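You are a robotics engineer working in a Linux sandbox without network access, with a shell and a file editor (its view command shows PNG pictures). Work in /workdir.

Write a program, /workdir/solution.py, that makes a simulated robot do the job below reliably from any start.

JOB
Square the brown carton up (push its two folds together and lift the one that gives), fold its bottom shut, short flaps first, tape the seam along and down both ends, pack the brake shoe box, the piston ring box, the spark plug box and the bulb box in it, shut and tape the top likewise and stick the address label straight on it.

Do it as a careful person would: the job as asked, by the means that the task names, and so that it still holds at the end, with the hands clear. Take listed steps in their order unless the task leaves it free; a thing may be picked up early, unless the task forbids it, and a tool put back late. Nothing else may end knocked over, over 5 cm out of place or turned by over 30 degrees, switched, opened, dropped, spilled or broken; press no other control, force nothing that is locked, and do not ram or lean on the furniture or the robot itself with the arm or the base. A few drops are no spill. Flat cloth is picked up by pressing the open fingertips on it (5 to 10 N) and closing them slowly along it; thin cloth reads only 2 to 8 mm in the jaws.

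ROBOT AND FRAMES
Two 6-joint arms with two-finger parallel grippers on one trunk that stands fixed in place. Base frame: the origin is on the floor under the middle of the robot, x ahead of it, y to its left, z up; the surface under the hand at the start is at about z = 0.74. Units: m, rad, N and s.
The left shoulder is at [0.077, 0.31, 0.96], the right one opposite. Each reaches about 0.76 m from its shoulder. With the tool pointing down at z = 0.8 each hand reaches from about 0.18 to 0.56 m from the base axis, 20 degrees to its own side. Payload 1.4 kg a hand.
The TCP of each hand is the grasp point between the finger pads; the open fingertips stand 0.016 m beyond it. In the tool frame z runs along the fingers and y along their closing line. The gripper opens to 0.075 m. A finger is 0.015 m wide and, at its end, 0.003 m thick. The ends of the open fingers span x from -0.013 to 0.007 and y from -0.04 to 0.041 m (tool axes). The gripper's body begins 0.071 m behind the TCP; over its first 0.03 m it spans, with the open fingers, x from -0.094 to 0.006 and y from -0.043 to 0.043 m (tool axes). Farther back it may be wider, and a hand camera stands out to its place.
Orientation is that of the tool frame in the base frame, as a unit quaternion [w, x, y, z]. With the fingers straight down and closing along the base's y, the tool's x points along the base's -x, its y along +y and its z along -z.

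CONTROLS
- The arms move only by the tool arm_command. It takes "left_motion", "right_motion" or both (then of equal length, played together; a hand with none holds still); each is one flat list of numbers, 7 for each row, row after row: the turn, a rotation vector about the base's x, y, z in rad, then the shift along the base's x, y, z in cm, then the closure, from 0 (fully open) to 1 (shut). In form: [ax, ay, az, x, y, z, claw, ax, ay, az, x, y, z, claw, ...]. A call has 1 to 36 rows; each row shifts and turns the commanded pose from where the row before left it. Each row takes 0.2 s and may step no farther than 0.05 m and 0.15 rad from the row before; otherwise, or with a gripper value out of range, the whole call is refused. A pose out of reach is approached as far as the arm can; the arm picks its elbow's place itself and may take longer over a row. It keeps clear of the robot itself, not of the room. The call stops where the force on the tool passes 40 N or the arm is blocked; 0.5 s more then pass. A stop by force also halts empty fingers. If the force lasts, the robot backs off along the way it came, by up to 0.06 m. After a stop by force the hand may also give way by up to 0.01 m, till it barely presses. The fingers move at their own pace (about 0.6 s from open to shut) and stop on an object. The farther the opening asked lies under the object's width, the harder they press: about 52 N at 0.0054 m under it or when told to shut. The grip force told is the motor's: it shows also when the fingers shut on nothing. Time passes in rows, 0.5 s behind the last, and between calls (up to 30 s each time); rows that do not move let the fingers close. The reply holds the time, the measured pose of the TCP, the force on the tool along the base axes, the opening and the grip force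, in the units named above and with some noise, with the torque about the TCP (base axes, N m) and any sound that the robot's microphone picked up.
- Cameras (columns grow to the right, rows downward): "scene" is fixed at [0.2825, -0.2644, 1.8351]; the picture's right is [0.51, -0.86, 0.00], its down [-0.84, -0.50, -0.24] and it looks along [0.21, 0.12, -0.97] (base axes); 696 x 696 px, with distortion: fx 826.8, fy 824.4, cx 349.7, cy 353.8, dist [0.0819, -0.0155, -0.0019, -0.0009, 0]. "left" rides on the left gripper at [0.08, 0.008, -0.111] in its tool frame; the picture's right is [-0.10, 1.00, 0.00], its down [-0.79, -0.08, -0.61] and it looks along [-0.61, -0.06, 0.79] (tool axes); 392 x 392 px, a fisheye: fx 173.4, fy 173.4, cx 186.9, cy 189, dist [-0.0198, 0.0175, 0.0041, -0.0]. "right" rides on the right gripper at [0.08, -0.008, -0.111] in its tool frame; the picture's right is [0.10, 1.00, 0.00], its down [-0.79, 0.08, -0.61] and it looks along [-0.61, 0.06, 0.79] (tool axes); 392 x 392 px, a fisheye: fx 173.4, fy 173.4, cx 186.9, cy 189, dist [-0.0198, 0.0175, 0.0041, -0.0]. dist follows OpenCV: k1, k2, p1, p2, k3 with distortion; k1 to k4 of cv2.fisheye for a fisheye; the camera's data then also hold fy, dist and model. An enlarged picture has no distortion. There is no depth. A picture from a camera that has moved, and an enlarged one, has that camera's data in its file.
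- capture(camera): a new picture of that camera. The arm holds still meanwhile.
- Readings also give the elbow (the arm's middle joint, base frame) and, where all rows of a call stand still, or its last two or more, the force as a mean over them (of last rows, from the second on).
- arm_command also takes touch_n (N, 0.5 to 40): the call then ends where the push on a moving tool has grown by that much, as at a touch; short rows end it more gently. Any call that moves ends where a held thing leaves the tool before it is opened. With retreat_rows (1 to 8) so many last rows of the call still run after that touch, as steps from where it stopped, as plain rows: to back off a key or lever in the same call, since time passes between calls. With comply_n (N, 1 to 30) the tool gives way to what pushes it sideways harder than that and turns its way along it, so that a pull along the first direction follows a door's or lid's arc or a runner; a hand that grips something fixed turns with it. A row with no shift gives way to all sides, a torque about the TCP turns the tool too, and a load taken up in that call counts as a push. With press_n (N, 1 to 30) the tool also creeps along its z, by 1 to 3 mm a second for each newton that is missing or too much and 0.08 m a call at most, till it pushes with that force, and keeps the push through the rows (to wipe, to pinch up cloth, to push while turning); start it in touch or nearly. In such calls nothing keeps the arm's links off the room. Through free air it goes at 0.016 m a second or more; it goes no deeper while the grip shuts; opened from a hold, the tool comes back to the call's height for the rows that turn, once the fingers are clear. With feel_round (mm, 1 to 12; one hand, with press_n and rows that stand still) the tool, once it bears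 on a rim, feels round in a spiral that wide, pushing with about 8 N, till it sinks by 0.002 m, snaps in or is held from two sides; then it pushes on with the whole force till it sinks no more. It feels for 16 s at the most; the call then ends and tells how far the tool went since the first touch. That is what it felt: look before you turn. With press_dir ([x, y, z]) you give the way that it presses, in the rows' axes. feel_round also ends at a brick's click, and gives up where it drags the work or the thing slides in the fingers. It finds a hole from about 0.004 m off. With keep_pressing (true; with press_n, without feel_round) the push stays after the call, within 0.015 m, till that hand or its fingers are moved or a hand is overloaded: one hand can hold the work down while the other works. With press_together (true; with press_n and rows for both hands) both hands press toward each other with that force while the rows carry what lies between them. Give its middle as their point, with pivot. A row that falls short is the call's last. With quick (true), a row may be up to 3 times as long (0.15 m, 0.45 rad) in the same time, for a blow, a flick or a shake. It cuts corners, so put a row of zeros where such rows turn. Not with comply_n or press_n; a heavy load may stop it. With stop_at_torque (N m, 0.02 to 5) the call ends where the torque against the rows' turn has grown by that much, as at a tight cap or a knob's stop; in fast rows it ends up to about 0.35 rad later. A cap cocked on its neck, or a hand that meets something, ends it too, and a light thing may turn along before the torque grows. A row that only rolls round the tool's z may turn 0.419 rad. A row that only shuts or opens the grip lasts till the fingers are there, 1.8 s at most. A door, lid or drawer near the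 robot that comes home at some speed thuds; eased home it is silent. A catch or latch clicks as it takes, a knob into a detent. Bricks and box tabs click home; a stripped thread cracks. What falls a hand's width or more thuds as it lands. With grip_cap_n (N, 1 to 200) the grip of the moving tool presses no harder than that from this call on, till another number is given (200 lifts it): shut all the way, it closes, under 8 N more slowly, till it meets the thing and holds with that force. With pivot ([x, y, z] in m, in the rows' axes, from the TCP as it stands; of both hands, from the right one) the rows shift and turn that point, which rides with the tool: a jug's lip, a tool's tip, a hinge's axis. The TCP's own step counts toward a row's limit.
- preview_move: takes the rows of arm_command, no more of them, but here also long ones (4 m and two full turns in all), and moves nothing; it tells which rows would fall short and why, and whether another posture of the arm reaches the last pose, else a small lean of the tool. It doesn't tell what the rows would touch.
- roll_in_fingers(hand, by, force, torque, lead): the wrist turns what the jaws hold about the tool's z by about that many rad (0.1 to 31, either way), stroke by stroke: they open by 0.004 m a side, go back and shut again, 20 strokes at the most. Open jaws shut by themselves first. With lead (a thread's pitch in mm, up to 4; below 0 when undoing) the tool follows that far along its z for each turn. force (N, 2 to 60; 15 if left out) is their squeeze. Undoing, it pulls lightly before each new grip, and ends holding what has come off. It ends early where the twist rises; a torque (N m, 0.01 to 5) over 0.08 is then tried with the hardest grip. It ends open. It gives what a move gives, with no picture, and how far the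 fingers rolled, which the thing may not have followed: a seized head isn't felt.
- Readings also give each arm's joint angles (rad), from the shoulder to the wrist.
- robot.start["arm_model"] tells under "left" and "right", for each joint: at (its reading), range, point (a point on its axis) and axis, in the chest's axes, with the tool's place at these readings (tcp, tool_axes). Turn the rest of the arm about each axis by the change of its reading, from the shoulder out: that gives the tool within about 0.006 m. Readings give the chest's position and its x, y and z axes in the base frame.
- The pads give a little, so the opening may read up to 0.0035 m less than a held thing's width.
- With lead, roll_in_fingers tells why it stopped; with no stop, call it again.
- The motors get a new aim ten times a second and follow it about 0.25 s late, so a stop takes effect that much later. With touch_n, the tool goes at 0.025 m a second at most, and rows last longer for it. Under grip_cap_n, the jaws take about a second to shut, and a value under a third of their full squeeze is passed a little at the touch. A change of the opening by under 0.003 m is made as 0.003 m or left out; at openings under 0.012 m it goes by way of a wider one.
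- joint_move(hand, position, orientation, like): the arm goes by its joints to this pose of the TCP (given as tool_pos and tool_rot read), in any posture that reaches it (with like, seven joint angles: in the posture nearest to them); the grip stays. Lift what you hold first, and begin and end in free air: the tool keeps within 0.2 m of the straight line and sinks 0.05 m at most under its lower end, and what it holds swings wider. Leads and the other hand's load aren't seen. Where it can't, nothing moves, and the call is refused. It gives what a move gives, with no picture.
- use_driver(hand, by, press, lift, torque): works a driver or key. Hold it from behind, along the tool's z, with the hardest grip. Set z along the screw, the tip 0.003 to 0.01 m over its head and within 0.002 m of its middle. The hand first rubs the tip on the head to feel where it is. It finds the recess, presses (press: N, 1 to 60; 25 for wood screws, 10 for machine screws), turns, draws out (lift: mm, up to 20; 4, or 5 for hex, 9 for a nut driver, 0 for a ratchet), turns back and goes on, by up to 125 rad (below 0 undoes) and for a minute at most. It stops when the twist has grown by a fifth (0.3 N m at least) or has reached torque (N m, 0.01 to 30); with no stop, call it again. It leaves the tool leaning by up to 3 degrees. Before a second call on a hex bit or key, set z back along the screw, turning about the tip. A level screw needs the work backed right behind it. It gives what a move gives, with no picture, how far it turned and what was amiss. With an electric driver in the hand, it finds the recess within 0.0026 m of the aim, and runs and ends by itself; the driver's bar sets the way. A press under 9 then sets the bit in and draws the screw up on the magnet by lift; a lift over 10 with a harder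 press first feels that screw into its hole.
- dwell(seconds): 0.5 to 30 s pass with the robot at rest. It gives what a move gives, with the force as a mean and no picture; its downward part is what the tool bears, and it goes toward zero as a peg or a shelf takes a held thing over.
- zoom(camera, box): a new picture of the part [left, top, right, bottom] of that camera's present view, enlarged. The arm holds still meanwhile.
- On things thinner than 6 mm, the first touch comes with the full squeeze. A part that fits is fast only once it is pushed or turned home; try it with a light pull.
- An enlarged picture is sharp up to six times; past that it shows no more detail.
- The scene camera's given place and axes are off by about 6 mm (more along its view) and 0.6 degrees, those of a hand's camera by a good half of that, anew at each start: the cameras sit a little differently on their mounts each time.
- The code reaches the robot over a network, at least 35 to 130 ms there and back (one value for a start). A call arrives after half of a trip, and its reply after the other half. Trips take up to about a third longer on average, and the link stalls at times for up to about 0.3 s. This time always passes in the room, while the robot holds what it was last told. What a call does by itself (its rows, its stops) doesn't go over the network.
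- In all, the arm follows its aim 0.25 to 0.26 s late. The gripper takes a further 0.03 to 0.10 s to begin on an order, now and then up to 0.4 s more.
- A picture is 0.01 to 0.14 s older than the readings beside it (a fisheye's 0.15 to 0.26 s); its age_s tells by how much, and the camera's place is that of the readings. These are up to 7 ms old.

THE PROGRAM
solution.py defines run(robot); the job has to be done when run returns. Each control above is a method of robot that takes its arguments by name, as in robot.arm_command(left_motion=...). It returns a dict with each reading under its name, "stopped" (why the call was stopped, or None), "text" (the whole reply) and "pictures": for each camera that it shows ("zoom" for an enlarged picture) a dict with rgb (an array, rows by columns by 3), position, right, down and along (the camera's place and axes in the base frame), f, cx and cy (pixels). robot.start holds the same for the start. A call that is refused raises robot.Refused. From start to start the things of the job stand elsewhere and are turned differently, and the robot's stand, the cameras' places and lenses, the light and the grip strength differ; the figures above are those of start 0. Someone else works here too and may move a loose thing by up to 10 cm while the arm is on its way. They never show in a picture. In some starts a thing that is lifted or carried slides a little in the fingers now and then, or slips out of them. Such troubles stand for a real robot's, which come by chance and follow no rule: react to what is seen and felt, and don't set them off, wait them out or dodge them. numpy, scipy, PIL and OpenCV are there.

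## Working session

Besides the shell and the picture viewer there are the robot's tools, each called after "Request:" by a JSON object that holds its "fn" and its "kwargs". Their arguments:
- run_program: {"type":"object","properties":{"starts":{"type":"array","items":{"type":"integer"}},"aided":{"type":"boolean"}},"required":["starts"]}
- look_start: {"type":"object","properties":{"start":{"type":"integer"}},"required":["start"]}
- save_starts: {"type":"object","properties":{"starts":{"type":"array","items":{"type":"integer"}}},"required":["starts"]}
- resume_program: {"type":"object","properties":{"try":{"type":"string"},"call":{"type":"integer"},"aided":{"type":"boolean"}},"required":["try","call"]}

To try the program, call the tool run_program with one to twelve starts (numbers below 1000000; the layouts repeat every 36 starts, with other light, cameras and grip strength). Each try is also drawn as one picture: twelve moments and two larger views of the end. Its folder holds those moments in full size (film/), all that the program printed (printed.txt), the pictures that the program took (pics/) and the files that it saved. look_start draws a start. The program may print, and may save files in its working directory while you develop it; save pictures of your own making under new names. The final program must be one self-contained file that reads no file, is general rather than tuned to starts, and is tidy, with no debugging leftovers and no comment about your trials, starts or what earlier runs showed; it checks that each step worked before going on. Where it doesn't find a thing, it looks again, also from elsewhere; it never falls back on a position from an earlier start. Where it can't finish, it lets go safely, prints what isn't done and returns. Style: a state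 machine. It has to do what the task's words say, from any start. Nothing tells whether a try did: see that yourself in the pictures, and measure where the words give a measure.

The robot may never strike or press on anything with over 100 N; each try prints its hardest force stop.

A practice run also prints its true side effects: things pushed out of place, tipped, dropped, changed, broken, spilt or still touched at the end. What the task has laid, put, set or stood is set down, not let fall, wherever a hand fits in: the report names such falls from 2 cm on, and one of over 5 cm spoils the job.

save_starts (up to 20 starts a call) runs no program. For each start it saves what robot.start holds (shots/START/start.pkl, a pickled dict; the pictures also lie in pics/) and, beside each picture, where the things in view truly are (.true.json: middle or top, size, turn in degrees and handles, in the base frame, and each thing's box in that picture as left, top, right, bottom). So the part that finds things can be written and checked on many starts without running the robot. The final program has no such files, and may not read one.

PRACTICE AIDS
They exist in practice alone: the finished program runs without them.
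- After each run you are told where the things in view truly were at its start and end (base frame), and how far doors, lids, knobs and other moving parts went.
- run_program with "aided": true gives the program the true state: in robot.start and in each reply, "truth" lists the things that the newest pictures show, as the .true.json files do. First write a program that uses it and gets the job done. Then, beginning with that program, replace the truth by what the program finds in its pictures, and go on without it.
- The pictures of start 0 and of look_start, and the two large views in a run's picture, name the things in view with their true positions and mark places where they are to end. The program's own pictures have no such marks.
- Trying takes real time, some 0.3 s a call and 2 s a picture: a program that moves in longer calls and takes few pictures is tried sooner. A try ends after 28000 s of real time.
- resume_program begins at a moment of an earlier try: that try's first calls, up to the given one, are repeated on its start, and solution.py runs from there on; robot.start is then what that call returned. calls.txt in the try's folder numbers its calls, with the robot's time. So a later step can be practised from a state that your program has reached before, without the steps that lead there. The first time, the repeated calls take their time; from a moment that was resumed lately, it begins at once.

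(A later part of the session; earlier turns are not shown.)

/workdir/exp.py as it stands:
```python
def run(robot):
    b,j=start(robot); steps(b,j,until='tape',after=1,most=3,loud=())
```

```bash
cd /workdir && wc arm.py plan.py vis.py eye.py job.py dev.py exp.py && cat job.py | head -520
```

```text
   458   2678  21143 arm.py
   410   3130  21012 plan.py
   227   1491  12054 vis.py
   337   2269  19061 eye.py
   871   4804  44698 job.py
   168    829  11551 dev.py
     2      4     85 exp.py
  2473  15205 129604 total
from eye import *

# --------------------------------------------------------------------------
# The job
# --------------------------------------------------------------------------
CREASE_SETS = 8               # seconds for which a crease is held bent
SQUARE_ENOUGH = 14            # degrees
LABEL_DROOP = 15              # degrees by which it hangs below the line of the fingers
PACKING_TILTS = (20, 28)
SPRUNG_OPEN = {'left': 85, 'right': 85, 'near': 52, 'far': 52}      # flaps that were folded and let go
SIDE_STEPS = vec(0, 14, -14, 28, -28, 42, -42) / 1000
SQUEEZE_LEANS = ((33, 25), (40, 20), (33, 30))
LOOKOUTS = {'left': ((0.3, 0.33, 0.95, 0, 20), (0.36, 0.14, 1.08, -30, 30), (0.48, 0.28, 0.98, 0, 45)),
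            'right': ((0.35, -0.55, 0.92, -30, 20), (0.33, -0.42, 1.06, 0, 25), (0.46, -0.6, 0.97, -30, 40),
                      (0.36, -0.16, 1.08, 30, 30))}
MOST_SETBACKS = 7             # in one state
MOST_STEPS = 90               # in all
WEIGHTS = {'brake shoe box': 2.5, 'piston ring box': 0.5, 'spark plug box': 0.5, 'bulb box': 0.3}


class Job:
    """A state machine: each state is a method that does one step, checks it and names the next state."""

    def __init__(self, arms, eye):
        self.arms, self.eye = arms, eye
        self.left, self.right = self.hands = arms.hands
        self.state = 'calibrate'
        self.things = {}              # what stands on the table beside the carton, by name
        self.carton = None
        self.view = None              # the last picture of it
        self.guesses = []             # other states in which the last step may have left it
        self.held = None              # the hand, what it holds, where that was and how it is held
        self.gun_home = None
        self.packed = {}
        self.setbacks = 0             # in the present state
        self.strokes = 0              # of tape, two to a seam
        self.aside = 0.0              # how far beside the seam the roller has to be aimed

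    def run(self):
        for _ in range(MOST_STEPS):
            try:
                if self.setbacks and self.carton:
                    self.look()
                self.state, self.setbacks = getattr(self, self.state)(), 0
            except (Trouble, self.arms.robot.Refused) as trouble:
                print('%s: %s' % (self.state, trouble))
                self.setbacks += 1
                self.let_go()
            if not self.state:
                return
            if self.setbacks > MOST_SETBACKS:
                break
        self.let_go()
        print('Not done: the step "%s" and those after it.' % self.state)

    def let_go(self):
        """Stops pressing, puts back what is held and takes the hands out of the way."""
        for _ in range(3):
            with suppress(Trouble, self.arms.robot.Refused):
                for hand in self.hands:
                    self.withdraw(hand)
                if self.held:
                    self.put_back(*self.held)
                self.park()
                return

    def withdraw(self, hand):
        holding = self.held and self.held[0] is hand and (hand.width > 0.012 or self.held[1] == 'label')
        if self.held and self.held[0] is hand and not holding:
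            self.released(hand)
        hand.trim = 0 * hand.trim
        here = Aim(hand.point(), hand.R, hand.aim.grip if holding else min(hand.aim.grip, closure(hand.width + 0.012)))
        self.arms.go(hand, here, hold=2)
        ways = [here.by(np.outer((0.3, 0.6, 1), 0.06 * unit(way))) for way in (Z, -hand.R[:, 2], Z - hand.R[:, 2], Z + hand.side * Y)]
        best = max(ways, key=lambda way: scores(hand, way.point - way.R @ TIP, np.array([way.R] * 3), self.obstacles(), hand.width).sum())
        self.arms.go(hand, best.but(point=best.point[-1]), speed=0.05)

    def released(self, hand):
        self.held, hand.load, hand.carried = None, (0.0, ZERO), NOTHING

    def put_back(self, hand, name, there, way):
        if name == 'gun':
            return self.lay_gun(there, way)
        if name == 'label':
            return self.return_label(there, way)
        aim = way.at(there.centre, way.yaw, there.centre[2] - there.size[2] / 2)
        self.arms.travel(hand, aim.by(0.06 * Z, grip=SHUT), self.obstacles())
        self.set_down(hand, name, way, aim)
        self.things[name] = there
        self.arms.shift(hand, 0.07 * Z)

    # ---- shared ----------------------------------------------------------
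    def others(self, *but):
        return [block for name, block in self.things.items() if name not in but]

    def obstacles(self, *but):
        return self.others(*but) + (self.carton.blocks() if self.carton else [])

    def park(self, *hands):
        for hand in hands or self.hands:
            rests = resting(hand)
            rest = min(rests, key=lambda aim: self.eye.hiding(hand, aim) + 0.015 * rests.index(aim))
            if norm(hand.point() - rest.point) > 0.03:
                self.arms.travel(hand, rest, self.obstacles())

    def seek(self, name, find, view=None):
        """Looks for a thing from above; where it does not show, the hands look for it from nearer by."""
        found = find(view or self.eye.view())
        for hand in (self.right,) if name == 'tape gun' else self.hands:
            for x, y, z, azimuth, tilt in LOOKOUTS[hand.name]:
                aim = Aim(vec(x, y, z), tool(azimuth, tilt), OPEN)
                if not found and hand.gaps(hand.angles(aim), self.obstacles(), 0.075) > 0.02:
                    self.arms.travel(hand, aim, self.obstacles())
                    found = find(self.eye.view(hand))
            if not found or name != 'tape gun':
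                self.park(hand)
        if not found:
            raise Trouble('the %s is nowhere to be seen' % name)
        return found

    def locate(self, names, view):
        for name in names:
            self.things[name] = self.seek(name, lambda view: self.eye.item(view, name, self.carton), view)

    def glance(self):
        """Where the carton is, with the hands left where they are."""
        self.view = self.eye.view(around=self.carton.c * (1, 1, 0) + 0.85 * Z)
        return self.eye.carton(self.view, self.carton, *self.guesses)

    def look(self):
        """Parks the hands and looks at the carton."""
        self.park()
        self.carton = self.glance() or self.seek(
            'carton', lambda view: self.eye.carton_anywhere(view, self.carton, *self.guesses))
        self.guesses = []
        return self.carton

    def approach(self, aims_for):
        """Brings the hands to their aims beside the carton, and again if it has been moved meanwhile."""
        for _ in range(3):
            before = self.carton
            for hand, aim in zip(self.hands, aims_for(before)):
                if aim is not None:
                    self.arms.travel(hand, aim.but(push=ZERO), self.obstacles())
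            now = self.glance()
            if now and norm(now.c - before.c) < 0.015 and abs(now.yaw - before.yaw) < 5:
                return before
            self.carton = now or before
            self.look()
        raise Trouble('the carton does not stay in its place')

    def spot(self, x, y):
        """A place near this one where the carton can turn clear of the table's edge and the label."""
        def cost(xy):
            gap = min(self.things[name].distance(vec(*xy, self.things[name].centre[2])) for name in ('label', 'feeder'))
            return norm(xy - (x, y)) + 3 * max(0, 0.18 - gap)

        least = min(max(self.eye.edges[0] + 0.1, x - 0.025), x)
        return min((vec(u, v) for u in np.linspace(least, x, 4) for v in np.linspace(y - 0.05, y, 6)), key=cost)

    def work_pose(self, upright):
        x = np.clip(self.eye.edges[0] + 0.105, 0.385, 0.45)
        y = np.interp(x, (0.41, 0.45), (-0.075, -0.04) if upright else (-0.11, -0.06))
        return self.spot(x, y), 19 if upright else np.interp(x, (0.41, 0.45), (15, 18))

    # ---- items -----------------------------------------------------------
    def pick(self, hand, name, choose):
        """Takes an item with the grasp that choose gives for it."""
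        for _ in range(3):
            item = self.things[name]
            grasp = choose(item)
            self.arms.travel(hand, grasp.pick.by(0.055 * Z), self.obstacles())
            self.arms.settle(hand)
            self.things[name] = self.eye.item_again(self.eye.view(hand), name, item)
            if not self.things[name]:
                del self.things[name]
                raise Trouble('the %s is gone from its place' % name)
            shift = self.things[name].centre - item.centre
            if norm(shift) < 0.02 and abs(wrap(bearing(self.things[name].R[:, 0]) - bearing(item.R[:, 0]), 180)) < 10:
                break
        else:
            raise Trouble('the %s does not stay in its place' % name)
        self.arms.go(hand, grasp.pick.by(shift + 0.03 * Z), grasp.pick.by(shift), speed=0.06)
        self.arms.settle(hand)
        self.arms.grip(hand, SHUT, grip_cap_n=25)
        hand.trim = 0 * hand.trim
        self.check_held(hand, name, grasp.width)
        self.held = hand, name, self.things.pop(name), grasp
        hand.load, hand.carried = (WEIGHTS[name], ZERO), grasp.balls()
        self.arms.shift(hand, 0.07 * Z)
        self.check_held(hand, name, grasp.width)
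        return grasp

    def check_held(self, hand, name, width):
        if abs(hand.width - width) > 0.009:
            raise Trouble('the %s is not in the %s hand' % (name, hand.name))

    def set_down(self, hand, name, grasp, aim):
        """Lowers the held item until it stands, and lets go of it."""
        self.check_held(hand, name, grasp.width)
        self.arms.go(hand, aim.by(0.012 * Z, grip=SHUT), speed=0.08)
        self.arms.learn(hand)
        self.arms.go(hand, aim.but(grip=SHUT, push=-(2 + hand.load[0]) * Z), speed=0.03, hold=1)
        height = hand.point(ZERO)[2] - aim.point[2]
        self.released(hand)
        self.arms.go(hand, aim.by(height * Z, grip=closure(grasp.width + 0.009)), hold=3)
        hand.trim = 0 * hand.trim
        return height

    def shelf(self, hand, name, item):
        """The best grasp of an item, with a free place where the hand can put it for the left hand to take."""
        blocks, (near, left) = self.others(name), self.eye.edges
        flat = self.carton.blocks()
        rows = np.arange(0.155, left - 0.04, 0.025) if hand is self.left else np.arange(-0.15, 0.1, 0.025)
        places = [(vec(x, y, TABLE), blocks + flat) for x in np.arange(near + 0.06, 0.58, 0.025) for y in rows]
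        if hand is self.right:
            places += [(self.carton.c + k * self.carton.a + 2 * CARD * Z, blocks) for k in (0.07, 0.02)]
        options = []
        for (point, near_by), swing in product(places, (0, 20, -20, 40, -40)):
            way = point - self.left.base
            there = lying(point, bearing(way) + swing, item.size, point[2])
            rim = there.centre + (np.array(list(product((-0.5, 0, 0.5), (-0.5, 0.5), (0,)))) * item.size) @ there.R.T
            gap = min(block.distance(rim).min() for block in near_by)
            if gap > 0.015 and rim[:, 0].min() > near + 0.01 and rim[:, 1].max() < left - 0.025:
                options.append((abs(norm(way[:2]) - 0.36) + abs(swing) / 400 + 3 * max(0, 0.045 - gap)
                                - 0.4 * point[1], there))
        options = [there for _, there in sorted(options, key=lambda pair: pair[0])]
        if hand is self.right:
            options = [there for there in options if norm(there.centre - hand.base) < 0.55][:60]
            options = [there for there in options if grasps(self.left, there, blocks + flat, (10, 25))]
        options = options[:40]
        best = (-np.inf, None, None)
        for merit, grasp in grasps(hand, item, blocks, range(0, 56, 9), (0, 12, -12), (0, -0.3))[:30]:
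            if merit < best[0]:
                break
            for rank, (there, half) in enumerate(product(options, (0, 180))):
                aim = grasp.at(there.centre, bearing(there.R[:, 0]) + half, there.centre[2] - item.size[2] / 2)
                if merit - rank / 200 > best[0] and ease(hand, [aim, aim.by(0.07 * Z)], blocks) > 0.4:
                    best = merit - rank / 200, grasp, (aim, there)
        return best

    def packing_grasps(self, name, item):
        return grasps(self.left, item, self.others(name), PACKING_TILTS)

    def draw_in(self, name):
        ways = {hand: drawing(hand, self.things[name], self.others(name)) for hand in self.hands}
        hand = max(ways, key=lambda hand: ways[hand][0])
        above, *aims = ways[hand][1]
        if ease(hand, ways[hand][1], self.others(name)) < 0.1:
            raise Trouble('the %s is out of reach' % name)
        self.arms.travel(hand, above, self.obstacles())
        self.arms.settle(hand)
        self.arms.go(hand, *aims, speed=0.05)

    def shelve(self, name):
        """Moves an item to the left, or to between the hands first if only the right hand reaches it."""
        plans = {hand: self.shelf(hand, name, self.things[name]) for hand in self.hands
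                 if hand is self.left or self.things[name].centre[1] < 0.15 and isinstance(self.carton, Tube)}
        hand = max(plans, key=lambda hand: plans[hand][0] - 0.6 * (hand is self.right))
        first = self.things[name]
        if plans[hand][0] < -0.15 and norm(first.centre - self.left.base) > 0.55:
            return self.draw_in(name)

        def choose(item):
            if item is not first:
                plans[hand] = self.shelf(hand, name, item)
            if plans[hand][1] is None:
                raise Trouble('the %s is out of reach' % name)
            return plans[hand][1]

        self.park(hand.other)
        grasp = self.pick(hand, name, choose)
        aim, there = plans[hand][2]
        self.arms.travel(hand, aim.by(0.06 * Z, grip=SHUT), self.obstacles())
        self.set_down(hand, name, grasp, aim)
        self.things[name] = there
        self.arms.shift(hand, 0.07 * Z)

    # ---- the gun ---------------------------------------------------------
    def lift_gun(self, grip):
        hand = self.right
        for _ in range(3):
            gun = self.things['gun']
            if ease(hand, [on_handle(gun, grip)]) < 0.15:
                return False
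            self.arms.travel(hand, on_handle(gun, grip).by(0.06 * Z), self.obstacles())
            self.arms.settle(hand)
            self.things['gun'] = self.eye.gun(self.eye.view(hand)) or self.seek('tape gun', self.eye.gun)
            if norm(on_handle(self.things['gun'], grip).point - on_handle(gun, grip).point) < 0.02:
                break
        else:
            raise Trouble('the tape gun does not stay in its place')
        aim = on_handle(self.things['gun'], grip)
        self.arms.go(hand, aim.by(0.04 * Z), aim, speed=0.06)
        self.arms.settle(hand)
        self.arms.grip(hand, SHUT, grip_cap_n=200)
        hand.trim = 0 * hand.trim
        self.check_held(hand, 'tape gun', HANDLE_WIDTH)
        self.gun_home = self.gun_home or self.things['gun']
        self.held = hand, 'gun', self.things.pop('gun'), grip
        hand.load = 3.5, grip.T @ (0.03 * X - HANDLE)
        hand.carried = np.array([[*(grip.T @ (centre - HANDLE)), radius] for centre, radius in GUN_BALLS])
        self.arms.shift(hand, 0.06 * Z)
        self.check_held(hand, 'tape gun', HANDLE_WIDTH)
        return True

    def lay_gun(self, gun, grip):
        hand, aim = self.right, on_handle(gun, grip).but(grip=SHUT)
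        self.arms.travel(hand, aim.by(0.05 * Z), self.obstacles())
        self.arms.settle(hand)
        self.arms.go(hand, aim, speed=0.04)
        self.released(hand)
        self.arms.go(hand, aim, hold=1)
        self.arms.grip(hand, closure(0.06))
        hand.trim = 0 * hand.trim
        self.things['gun'] = gun
        self.arms.shift(hand, 0.07 * Z)

    def take_gun(self):
        """The grip for taping can be had only where the gun lies turned to the left."""
        if 'gun' not in self.things:
            self.things['gun'] = self.seek('tape gun', self.eye.gun)
        for _ in range(3):
            if self.lift_gun(TAPE_GRIP):
                return
            self.carry_gun(GUN_REST)
        raise Trouble('the tape gun cannot be taken for taping')

    def carry_gun(self, there):
        def merit(grip):
            aims = [on_handle(gun, grip).by(up * Z) for gun in (self.things['gun'], there) for up in (0, 0.06)]
            return min(ease(self.right, aims), 0.7)

        grip = max(CARRY_GRIPS, key=merit)
        if not self.lift_gun(grip):
            raise Trouble('the tape gun is out of reach')
        self.lay_gun(there, grip)

    # ---- the label -------------------------------------------------------
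    def label_way(self, label):
        """The best way to hold the label for both peeling and laying: its merit, the pitch and the grip."""
        self.things.update(label=label, feeder=feeder(label))
        box, ways = self.carton, []
        blocks, under_lid = self.others('label', 'feeder') + box.blocks(), Block(box.c - 0.055 * Z, (SHORT, LONG, 0.1), box.R)
        for pitch, skew, flip in product((10, 15, 20, 25, 30), range(-20, 21, 10), (1, -1)):
            grip = label_grip(skew, flip)
            merit = min(ease(self.left, peeling(label, pitch, grip), blocks),
                        ease(self.left, lay_label(label_place(box), grip), [under_lid]), 0.5)
            ways.append((merit - (pitch + abs(skew)) / 150, pitch, grip))
        return max(ways, key=lambda way: way[0])

    def take_label(self):
        """Peels the label off its feeder; tells where it lay and how it is held."""
        arms, hand = self.arms, self.left
        now = self.seek('label', self.eye.label)
        if self.label_way(now)[0] < 0.28:
            self.turn_to(vec(self.carton.c[0], -0.19), 10)
        for _ in range(3):
            label = now
            _, pitch, grip = self.label_way(label)
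            before, pinch, *lifts = peeling(label, pitch, grip)
            arms.travel(hand, before, self.obstacles())
            arms.settle(hand)
            now = self.eye.label_near(self.eye.view(around=label.centre), label) or self.seek('label', self.eye.label)
            if norm(now.centre - label.centre) < 0.008:
                break
        else:
            raise Trouble('the label does not stay in its place')
        arms.go(hand, pinch, speed=0.04)
        arms.settle(hand)
        hand.trim = 0 * hand.trim
        arms.grip(hand, SHUT, grip_cap_n=200)
        self.held = hand, 'label', self.things.pop('label'), (pitch, grip)
        arms.go(hand, *lifts, speed=0.04)
        hand.carried = np.array([[*(TIP + grip.T @ (ahead, 0, -ahead / 4)), 0.04] for ahead in (0.03, 0.07)])
        return label, grip

    def return_label(self, label, way):
        before, pinch, *lifts = peeling(label, *way)
        self.arms.travel(self.left, lifts[-1], self.obstacles(), speed=0.15)
        self.arms.go(self.left, *lifts[::-1], pinch.but(grip=SHUT), speed=0.04)
        self.released(self.left)
        self.things['label'] = label
        self.arms.grip(self.left, pinch.grip)
        self.arms.go(self.left, before, speed=0.04)

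    # ---- states ----------------------------------------------------------
    def calibrate(self):
        """Each hand looks at the things from many postures; that shows where its fingers truly are."""
        self.things = {'all that lies about': Block((0.8, 0, TABLE), (1.2, 2, 0.17))}
        self.park()
        before, views = self.eye.overview(self.eye.view()), []
        if 'leaflet' in before:
            self.things['leaflet'] = before.pop('leaflet')
        if len(before) < 2:
            raise Trouble('too few things are in view')
        middle = vec(*np.mean([place_of(thing)[:2] for thing in before.values()], axis=0), TABLE)
        for hand in self.hands:
            for aim in postures(hand, middle - (hand is self.right) * 0.08 * Y, self.others(), self.setbacks):
                self.arms.travel(hand, aim, self.others())
                views.append(self.eye.view(hand))
            self.park(hand)
        views.append(self.eye.view())
        after = self.eye.overview(views[-1])
        self.eye.calibrate(views, {name: after[name] for name in before if name in after
                                   and norm((place_of(after[name]) - place_of(before[name]))[:2]) < 0.003})
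        return 'survey'

    def survey(self):
        view = self.eye.view()
        found = self.eye.overview(view)
        self.carton = found.pop('carton', None) or self.seek('carton', lambda view: self.eye.carton_anywhere(view, Tube(ZERO, 0, 2)))
        found['label'] = found.get('label') or self.seek('label', self.eye.label, view)
        self.things = {**found, 'feeder': feeder(found['label'])}
        self.things['gun'] = self.seek('tape gun', self.eye.gun, view)
        return 'clear'

    def clear(self):
        """Makes room for the carton, and brings each item to where it can be taken for packing."""
        for _ in range(12):
            self.park()
            self.locate(ITEMS, self.eye.view())
            amiss = [name for name in ITEMS if self.in_the_way(self.things[name])
                     or max([merit for merit, _ in self.packing_grasps(name, self.things[name])], default=0) < 0.2]
            if not amiss:
                return 'square'
            self.shelve(min(amiss, key=lambda name: norm(self.things[name].centre - self.left.base)))
        raise Trouble('the items cannot be put in order')

    @staticmethod
    def in_the_way(item):
        return item.centre[1] - abs(item.R[1, :2]) @ item.size[:2] / 2 < 0.1

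    def open_up(self, tube, stance, leans):
        """Pushes the right fold against a fingertip at the left one and lifts it; tells whether the carton has opened."""
        arms, first = self.arms, max(6, tube.angle)

        def press(*steps, **options):
            pairs = [squeeze(tube, angle, force, leans, stance) for angle, force in steps]
            arms.move(*map(list, zip(*pairs)), **{'speed': 0.04, **options})
            return norm(self.left.point() - self.right.point())

        left, right = squeeze(tube, tube.angle, 0, leans, stance)
        arms.move(left.by(0.015 * Z, push=ZERO), right.by(0.015 * Z - 0.022 * tube.a, push=ZERO))
        arms.settle(*self.hands)
        arms.move(left, right.by(-0.022 * tube.a), speed=0.03, hold=1)
        arms.go(self.right, right.but(push=right.push + 5 * tube.a), speed=0.025)
        press((tube.angle, 9), speed=0.025, hold=1)
        if tube.angle > 25:
            return True
        before = press((first, 9), hold=1)
        press((first, 15), hold=2)
        press((first, 23), hold=2)
        press((first + 16, 18), speed=0.02)
        if before - press((first + 28, 10), hold=1) > 0.009 and norm(self.left.point() - left.point) < 0.018:
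            return True
        press((first + 20, 8), (tube.angle, 6), (tube.angle, 0))
        arms.move(left.by(0.02 * Z, push=ZERO), right.by(0.02 * Z - 0.02 * tube.a, push=ZERO), speed=0.05)
        return False

    def square(self):
        """Opens the carton between two fingertips, carries it to its place and bends it on till it stays open."""
        arms, tube = self.arms, self.look()
        if abs(tube.angle - 90) <= SQUARE_ENOUGH:
            return 'stand'
        goal = Tube((np.clip(self.eye.edges[0] + 0.12, 0.44, 0.47), -0.2), 0, 70)
        shove = 0.005 * tube.a

        def merit(stance):
            aims = squeeze(tube, tube.angle, 18, SQUEEZE_LEANS[0], stance), squeeze(tube, 60, 8, (58, 0), stance)
            return (sum(min(ease(hand, both, self.others()), 0.7) for hand, both in zip(self.hands, zip(*aims)))
                    - abs(stance[0]) * 3 - abs(stance[1] - 6) / 150 - abs(stance[2] - 11) / 100)

        stance = max(product((0, 0.035, -0.035), (-8, 6, 16, 26, 35), (0, 11, 20, 28)), key=merit)
        tube = self.approach(lambda tube: [aim.by(0.02 * hand.side * tube.a + 0.06 * Z) for hand, aim
                                           in zip(self.hands, squeeze(tube, tube.angle, 0, SQUEEZE_LEANS[0], stance))])
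        tube = tube.moved(tube.c + shove, tube.yaw)
        if not self.open_up(tube, stance, SQUEEZE_LEANS[self.setbacks % len(SQUEEZE_LEANS)]):
            raise Trouble('the carton does not open')
        left, right = squeeze(tube, 60, 8, (58, 0), stance)
        left_end, right_end = squeeze(goal, 60, 8, (58, 0), (stance[0], 6, 11))
        self.guesses = [Tube(tube.c, tube.yaw, 50), goal, Tube(goal.c, 0, 10), Tube(goal.c, 0, 120)]
        arms.move(left, right, speed=0.06, rate=20)
        arms.move([aim.by(0.012 * Z, push=aim.push * (1, 1, 0) + 2 * Z) for aim in (left, left_end)] + [left_end],
                  [right.by(0.012 * Z), right_end.by(0.012 * Z), right_end], speed=0.06, rate=20)

        arms.go(self.right, *(bend(goal, angle, stance[0], 2.5, down) for angle, down in ((75, 2), (90, 3), (105, 4), (115, 5))),
                speed=0.06, rate=25)
        arms.go(self.right, bend(goal, 115, stance[0], 1, 6))
        arms.go(self.left, left_end.by(0.01 * goal.a + 0.005 * Z, push=ZERO), left_end.by(0.16 * goal.a + 0.1 * Z, push=ZERO))
        arms.go(self.right, bend(goal, 135, stance[0], 1, 8), speed=0.04)
        arms.wait(CREASE_SETS)
        arms.go(self.right, *(bend(goal, angle, stance[0], 0, down) for angle, down in ((130, 3), (115, 2), (100, 1), (82, 0))),
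                speed=0.05, rate=25)
        arms.shift(self.right, 0.08 * Z - 0.03 * goal.a)
        self.carton, self.guesses = Tube(goal.c + 0.01 * goal.a, 0, 90), []
        if abs(self.look().angle - 90) > SQUARE_ENOUGH:
            raise Trouble('the carton does not stay square')
        return 'stand'

    def roll(self, tube, box, far_end):
        """Stands a lying carton up by its near upper flap."""
        arms, hand = self.arms, self.left

        def before(tube, way):
            return roll_up(tube, box, far_end, *way)[0].by(-0.06 * tube.f, grip=closure(0.04))

        def merit(way):
            aims = [before(tube, way)] + roll_up(tube, box, far_end, *way)
            apart = hand.apart(np.array([hand.angles(aim) for aim in aims]), self.right.q).min()
            return min(ease(hand, aims), apart / 0.06 - 0.7, 0.6) - 3 * way[1] - abs(way[0] - 40) / 200

        arms.travel(self.right, resting(self.right)[2], self.obstacles())
        way, self.guesses = max(product((30, 40, 50, 60), (0, 0.03, 0.05)), key=merit), [box]
        tube = self.approach(lambda tube: (before(tube, way), None))
        aims = roll_up(tube, box, far_end, *way)
        arms.go(hand, aims[0].but(grip=closure(0.04)), speed=0.08)
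        arms.grip(hand, SHUT, grip_cap_n=200)
        if not 0.001 < hand.width < 0.007:
            raise Trouble('the flap is not in the hand')
```

```bash
cd /workdir && sed -n 520,875p job.py
```

```text
            raise Trouble('the flap is not in the hand')
        arms.go(hand, *aims[1:], speed=0.08, rate=25)
        self.carton, self.guesses = box, [tube]
        arms.grip(hand, closure(0.03))
        arms.shift(hand, 0.02 * Z - 0.05 * hand.aim.R[:, 2])
        if not isinstance(self.look(), Box):
            raise Trouble('the carton has fallen back')

    def stand(self):
        if isinstance(self.carton, Tube):
            if abs(self.carton.angle - 90) > SQUARE_ENOUGH:
                return 'square'
            self.roll(self.carton, Box(*self.work_pose(False), UPSIDE_DOWN), WALL / 2 + FLAP)
        return 'short_flaps'

    def short_flaps(self):
        """Both hands fold the short flaps in at once, so that their pushes cancel."""
        arms = self.arms

        def both(box, angle, off=0.0, up=0.0):
            return [fold_short(box, hand.name, angle).by(off * hand.side * box.a + up * Z) for hand in self.hands]

        first = min(self.carton.angle['left'], self.carton.angle['right'], 60)
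        box = self.approach(lambda box: both(box, first, 0.03, 0.04))
        arms.move(*(aim.but(push=ZERO) for aim in both(box, first, 0.015)))
        arms.learn(*self.hands)
        arms.move(*(aim.but(push=ZERO) for aim in both(box, first)), speed=0.04)
        for angle in (15, 30, 50, 70, 90, 108) + ((122,) if not self.packed else ()):
            if angle > first:
                arms.move(*both(box, angle), speed=0.05)
                arms.learn(*self.hands)
        arms.wait(CREASE_SETS)
        for hand in self.hands:
            hand.trim = 0 * hand.trim
        arms.move(*([fold_short(box, hand.name, angle).by(up * Z, push=ZERO) for angle, up in ((95, 0), (70, 0.015), (60, 0.07))]
                    for hand in self.hands), speed=0.08)
        box.angle.update(left=70, right=70)
        box = self.look()
        if min(box.angle['left'], box.angle['right']) < 45:
            raise Trouble('a short flap has sprung back')
        return 'long_flaps'

    def fold_near(self):
        """The right hand keeps the short flaps down till the near flap covers them, and then takes that flap over."""
        arms, left, right = self.arms, self.left, self.right
        bare = self.carton.angle['near'] < 35

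        def before(box):
            aim = pinch_near(box, box.angle['near'])
            return aim.by(-0.06 * aim.R[:, 2], grip=closure(0.04))

        def rolled(angle):
            return pinch_near(box, angle).but(push=-3 * Z, twist=0.6 * spring('near', angle) * box.a)

        box = self.approach(lambda box: (before(box), bar(box).by(0.07 * Z) if bare else None))
        arms.go(left, pinch_near(box, box.angle['near']).but(grip=closure(0.04)), speed=0.08)
        arms.grip(left, SHUT, grip_cap_n=200)
        if not 0.001 < left.width < 0.007:
            raise Trouble('the near flap is not in the hand')
        if bare:
            arms.go(right, bar(box).but(push=-2 * Z), speed=0.04)
            arms.go(left, *(rolled(angle) for angle in (15, 35, 55) if angle > box.angle['near']), rate=25)
            arms.go(right, right.aim.by(0.08 * Z, push=ZERO))
        box.angle.update(near=72, left=90, right=90)
        arms.go(left, rolled(72), rate=25)
        arms.travel(right, shove_near(box, 72).by(0.04 * Z, push=ZERO), self.obstacles())
        arms.go(right, shove_near(box, 72), speed=0.04)
        arms.go(left, left.aim.by(0.004 * Z, push=ZERO, twist=ZERO, grip=closure(0.016)), hold=2)
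        arms.shift(left, -0.07 * left.aim.R[:, 2])
        arms.go(right, shove_near(box, 90).but(push=-18 * Z), speed=0.04)
        if right.point()[2] > box.rim + 0.016:
            raise Trouble('the near flap does not go down')
        box.angle.update(near=90)

    def fold_far(self):
        """The left hand draws the far flap down, while the right one keeps the carton from following."""
        arms, left, right, box = self.arms, self.left, self.right, self.carton
        press, landed = right.aim, right.point()
        beyond = hook_far(box, min(box.angle['far'], 0)).by(0.035 * box.f, push=ZERO)
        arms.travel(left, beyond.by(0.05 * Z), self.obstacles(), beyond)
        for angle in (12, 22, 32, 45, 60, 75):
            hook = hook_far(box, angle)
            hook.push = hook.push * (angle > box.angle['far'])
            press = press.by(0.6 * (landed - right.point()) * (1, 1, 0))
            arms.move(hook, press.but(push=press.push - hook.push * (1, 1, 0)), speed=0.05)
            arms.learn(left)
        left.trim = 0 * left.trim
        box.angle.update(far=90)
        arms.move(hold_seam(box), press.but(point=landed), speed=0.04)
        arms.go(right, right.aim.by(0.05 * Z, push=ZERO))
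        if left.point()[2] > box.rim + 0.016:
            raise Trouble('the long flaps do not go down')

    def long_flaps(self):
        if self.carton.angle['near'] > 70:
            self.carton.angle = {side: min(angle, SPRUNG_OPEN[side]) for side, angle in self.carton.angle.items()}
            self.look()
        self.fold_near()
        self.fold_far()
        self.park(self.right)
        return 'tape'

    def roll_along(self, path, push):
        """Presses the roller on and rolls it; tells how often the tape ripped, and how early the roller touched."""
        arms, hand, hold = self.arms, self.right, self.left.aim
        away, first = -unit(push), path[0]
        arms.go(hand, first.by(0.035 * away), first.by(0.022 * away), speed=0.08)
        arms.learn(hand)
        before = arms.rips
        arms.go(hand, first.by(-0.02 * away), speed=0.04)
        early = (hand.point(first.at) - first.point) @ away
        for aim in path:
            arms.move(hold.but(push=hold.push - push * (0.55, 0.55, 0)), aim.by(early * away, push=push), speed=0.04)
            if arms.rips == before and norm(aim.point - first.point) > 0.06:
                break
        arms.move(hold, [hand.aim.but(push=ZERO), hand.aim.by(0.035 * away, push=ZERO)], speed=0.08)
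        print('  rips',arms.rips-before,'early %.3f'%early,gs(arms) if 'red tape gun' in arms.T else '')
        self.check_held(hand, 'tape gun', HANDLE_WIDTH)
        return arms.rips - before, early

    def lay_tape(self, path, push, enough):
        """Tape comes off the roll only on the seam, so the roller tries further aside till it is heard all the way."""
        def beside(aside):
            return [aim.by(aside * self.carton.f) for aim in path]

        for aside in self.aside + SIDE_STEPS:
            rips, early = self.roll_along(beside(aside), push)
            if rips:
                break
        else:
            raise Trouble('the tape does not take')
        self.aside = aside
        for nudged in (aside + 0.006, aside - 0.006):
            if rips < enough:
                rips, early = self.roll_along(beside(nudged), push)
                self.aside = nudged if rips >= enough else aside
        return early

    def stroke(self):
        """Tapes up the right end, and along the seam to past its middle."""
        arms, hand, box = self.arms, self.right, self.carton
        wall = -OUTSIDE[1] / 2 - ROLLER_RADIUS
        arms.travel(hand, roller(box, wall - 0.04, -0.066, -60), self.obstacles())
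        wall -= self.lay_tape([roller(box, wall, height, -60).by(0.008 * box.f) for height in np.linspace(-0.066, 0, 8)],
                              7 * box.a, 3)
        arms.go(hand, roller(box, wall - 0.025, 0.045, -50), speed=0.08, rate=25)
        self.lay_tape([roller(box, wall + along, ROLLER_RADIUS, -40) for along in np.linspace(0.03, 0.165, 8)], -7 * Z, 5)
        arms.go(hand, roller(box, 0.022, 0.064, -40), roller(box, -0.19, 0.064, -40))

    def tape(self):
        """One stroke of the gun, while the left hand holds the lid."""
        arms, left = self.arms, self.left
        if left.aim.push[2] == 0:
            if max(self.eye.taped(self.view, self.carton)) < 0.4:
                return 'long_flaps'
            hold = hold_seam(self.approach(lambda box: (hold_seam(box).by(0.03 * Z), None)))
            arms.go(left, hold.but(push=ZERO), hold, speed=0.08)
        hold = left.aim
        self.carton = self.glance() or self.carton
        if abs((left.point() - self.carton.c) @ self.carton.f) > 0.024:
            raise Trouble('the left hand is not on the seam')
        self.take_gun()
        self.stroke()
        self.lay_gun(GUN_REST, TAPE_GRIP)
        arms.go(left, hold.but(push=ZERO), hold.by(0.05 * Z, push=ZERO))
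        box = self.look()
        here, beyond = self.eye.taped(self.view, box) > 0.85
        if not here:
            raise Trouble('the tape is not on the seam')
        self.strokes += 1
        return 'turn' if not beyond else 'gun_back' if self.packed else 'tip'

    def gun_back(self):
        for _ in range(3):
            gun = self.things['gun'] = self.seek('tape gun', self.eye.gun)
            if norm(gun.centre - self.gun_home.centre) < 0.025 and gun.R[:, 0] @ self.gun_home.R[:, 0] > cos(12):
                return 'label'
            self.carry_gun(self.gun_home)
            self.park(self.right)
        raise Trouble('the tape gun is not back in its place')

    def turn_to(self, xy, yaw):
        """Turns and shifts the shut carton between the hands."""
        arms = self.arms
        for _ in range(6):
            turn = wrap(yaw - self.carton.yaw + 60) - 60
            if abs(turn) < 5 and norm(self.carton.c[:2] - xy) < 0.018:
                self.carton = self.carton.moved(self.carton.c, wrap(self.carton.yaw, 180))
                return
            plan = []

            def beside(aim, height):
                return aim.by(height * Z - 0.025 * unit(aim.push), push=ZERO)

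            def above(box):
                plan[:] = turning(self.hands, box, xy, wrap(yaw - box.yaw + 60) - 60, self.others())
                if plan[0] < -0.1:
                    raise Trouble('the corners of the carton are out of reach')
                return beside(plan[1][0], 0.045), beside(plan[2][0], 0.045)

            self.approach(above)
            _, left, right, there = plan
            arms.move(beside(left[0], 0), beside(right[0], 0), speed=0.08)
            arms.move(left[0], right[0], speed=0.04)
            self.guesses = [there]
            arms.move(left[1:], right[1:], speed=0.07, rate=25, hold=1)
            self.carton, self.guesses = there, [self.carton]
            arms.move(*([beside(aims[-1], 0), beside(aims[-1], 0.045)] for aims in (left, right)), speed=0.08)
            self.look()
        raise Trouble('the carton does not turn')

    def tipping_spot(self):
        x = np.clip(self.eye.edges[0] + 0.1, 0.41, 0.45)
        return self.spot(x, np.interp(x, (0.42, 0.45), (-0.11, -0.09)))

    def turn(self):
        """Brings the other end of the seam to the right."""
        xy, yaw = self.work_pose(True) if self.packed else (self.tipping_spot(), 5)
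        self.turn_to(xy, 180 + yaw)
        return 'tape'

    def tip(self):
        """Tips the carton forward on to a long wall, its open end toward the robot."""
        arms = self.arms
        if isinstance(self.carton, Tube):
            return 'right_up'
        self.turn_to(self.tipping_spot(), 5)
        forward = min(0.065, 0.48 - self.carton.c[0])

        def beside(box, out, up):
            return [tipping(hand, box, forward)[0].by(out * hand.side * box.a - 0.02 * box.f + up * Z) for hand in self.hands]

        box = self.approach(lambda box: beside(box, 0.04, 0.02))
        arms.move(*beside(box, 0.02, 0))
        arms.learn(*self.hands)
        paths = {hand: tipping(hand, box, forward) for hand in self.hands}
        arms.move(*(aims[0].by(0.012 * hand.side * box.a) for hand, aims in paths.items()), speed=0.04)
        held = [[aim.by(0.002 * hand.side * box.a, push=0.3 * Z - 5 * hand.side * box.a) for aim in aims]
                for hand, aims in paths.items()]
        arms.move(*(aims[0] for aims in held), speed=0.03)
        self.guesses = [Tube(box.c + forward * box.f, box.yaw, 90, shut=True)]
        arms.move(*(aims[1:] for aims in held), speed=0.05, rate=25)
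        self.carton, self.guesses = self.guesses[0], [box]
        arms.move(*([aims[-1], aims[-1].by(0.025 * hand.side * box.a + 0.02 * Z)] for hand, aims in paths.items()), speed=0.05)
        for hand in self.hands:
            hand.trim = 0 * hand.trim
        if not isinstance(self.look(), Tube):
            raise Trouble('the carton has not tipped')
        return 'right_up'

    def right_up(self):
        if isinstance(self.carton, Tube):
            self.roll(self.carton, Box(*self.work_pose(True), UPRIGHT), OUTSIDE[2] / 2)
        return 'pack'

    def pack(self):
        """Two items side by side, and the light ones on top of them."""
        hand, names = self.left, [name for name in ITEMS if name not in self.packed]
        if not names:
            return 'short_flaps'
        name = names[0]
        box = self.look()
        if name not in self.things and self.eye.inside(self.view, name, box):
            self.packed[name] = 0, 0, TABLE
            return 'pack'
        self.locate(names, self.eye.view())

        def choose(item):
            rated = self.packing_grasps(name, item)
            if not rated:
                raise Trouble('the %s cannot be taken as it lies' % name)
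            return max(rated, key=lambda pair: pair[0] + 3 * min(0.3, room(pair[1])[0]))[1]

        def room(grasp):
            return max((ease(hand, entry(grasp, self.carton, along, 0, TABLE + 2 * CARD), self.carton.blocks()), along)
                       for along in (-0.01, -0.02, -0.03, -0.04, -0.05))

        if not self.packing_grasps(name, self.things[name]):
            self.shelve(name)
            return 'pack'
        grasp = self.pick(hand, name, choose)
        box, along = self.carton, room(grasp)[1]
        row = -0.037 if len(self.packed) % 2 == 0 else 0.037
        below = [place for place in self.packed.values() if place[0] == row]
        along, under = below[0][1:] if below else (along, TABLE + 2 * CARD)
        over, *down, aim = entry(grasp, box, along, row, under)
        self.arms.travel(hand, over, self.obstacles(), speed=0.15)
        self.check_held(hand, name, grasp.width)
        self.arms.learn(hand)
        self.arms.go(hand, *down, speed=0.08)
        height = self.set_down(hand, name, grasp, aim)
        self.packed[name] = row, along, under + height + grasp.size[2]
        self.arms.go(hand, *(step.but(grip=hand.aim.grip) for step in down[::-1] + [over]), speed=0.1)
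        return 'pack'

    def label(self):
        """The left hand lays the label on the lid, and lets go of it once the right hand has pressed it on."""
        arms, left, right = self.arms, self.left, self.right
        self.look()
        home, grip = self.take_label()
        hover = lay_label(label_place(self.carton), grip)[0]
        arms.travel(left, hover.by(0.035 * Z), self.obstacles(), speed=0.15)
        arms.go(left, hover, speed=0.04)
        arms.settle(left)
        self.carton = self.glance() or self.carton
        way = left.R @ grip.T @ rot(Y, LABEL_DROOP)
        hanging = Block(left.point() + (LABEL_FREE - LABEL[0] / 2) * way[:, 0], LABEL, way)
        seen = self.eye.label_near(self.view, hanging)
        print('  hanging',seen and mm(seen.centre-hanging.centre),seen and '%.0f'%(place_of(seen)[2]-place_of(hanging)[2]))
        if not seen and self.eye.label_near(self.eye.view(around=home.centre), home):
            self.released(left)
            raise Trouble('the label is still on its feeder')
        place, seen = label_place(self.carton), seen or hanging
        back = rot(Z, place_of(hanging)[2] - place_of(seen)[2])
        aims = [aim.but(point=place.centre + back @ (aim.point - place.centre + hanging.centre - seen.centre), R=back @ aim.R)
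                for aim in lay_label(place, grip)]
        arms.go(left, *aims[:2], speed=0.04)
        arms.learn(left)
        self.released(left)
        self.things['label'], self.state = place, 'smooth'
        arms.go(left, *aims[2:], speed=0.04, hold=1)
        arms.travel(right, dab(place, 0.04).by(0.03 * Z), self.obstacles())
        arms.go(right, *dabbing(place, 0.04), dab(place, 0.04).by(0.012 * Z), *dabbing(place, 0.01), speed=0.06, hold=2)
        left.trim = 0 * left.trim
        arms.go(left, aims[-1].by(0.003 * Z, grip=closure(0.009)), hold=3)
        arms.go(left, left.aim.by(-0.035 * place.R[:, 0]), left.aim.by(-0.07 * place.R[:, 0] + 0.04 * Z), speed=0.04)
        arms.go(right, right.aim.by(0.03 * Z, push=ZERO))
        return 'smooth'

    def smooth(self):
        """Strokes the label from its middle outward while the left hand holds the carton."""
        arms, place = self.arms, label_place(self.carton)
        hold = hold_corner(self.carton)
        arms.travel(self.left, hold.by(0.03 * Z, push=ZERO), self.obstacles())
        arms.go(self.left, hold.but(push=ZERO), hold, speed=0.08)
        arms.travel(self.right, dab(place, 0).by(0.02 * Z), self.obstacles())
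        arms.go(self.right, *dabbing(place, -0.038), dab(place, -0.038).by(0.012 * Z), speed=0.06)
        for across, end in product((0, 0.025, -0.025), (-0.048, 0.048)):
            push = np.sign(end) * 3 * place.R[:, 0] - 6 * Z
            arms.go(self.right, *dabbing(place, -end / 5, across), dab(place, end, across, push), dab(place, end, across, -5 * Z),
                    dab(place, end, across).by(0.012 * Z), speed=0.06)
        arms.move(*([hand.aim.but(push=ZERO), hand.aim.by(0.05 * Z, push=ZERO)] for hand in self.hands))
        place = label_place(self.look())
        seen = self.eye.label_near(self.view, place)
        if not seen or abs(wrap(place_of(seen)[2] - place_of(place)[2], 90)) > 8:
            print('Not done: the label is not straight on the carton.')
        return None


def run(robot):
    arms = Arms(robot)
    Job(arms, Eye(arms)).run()
```

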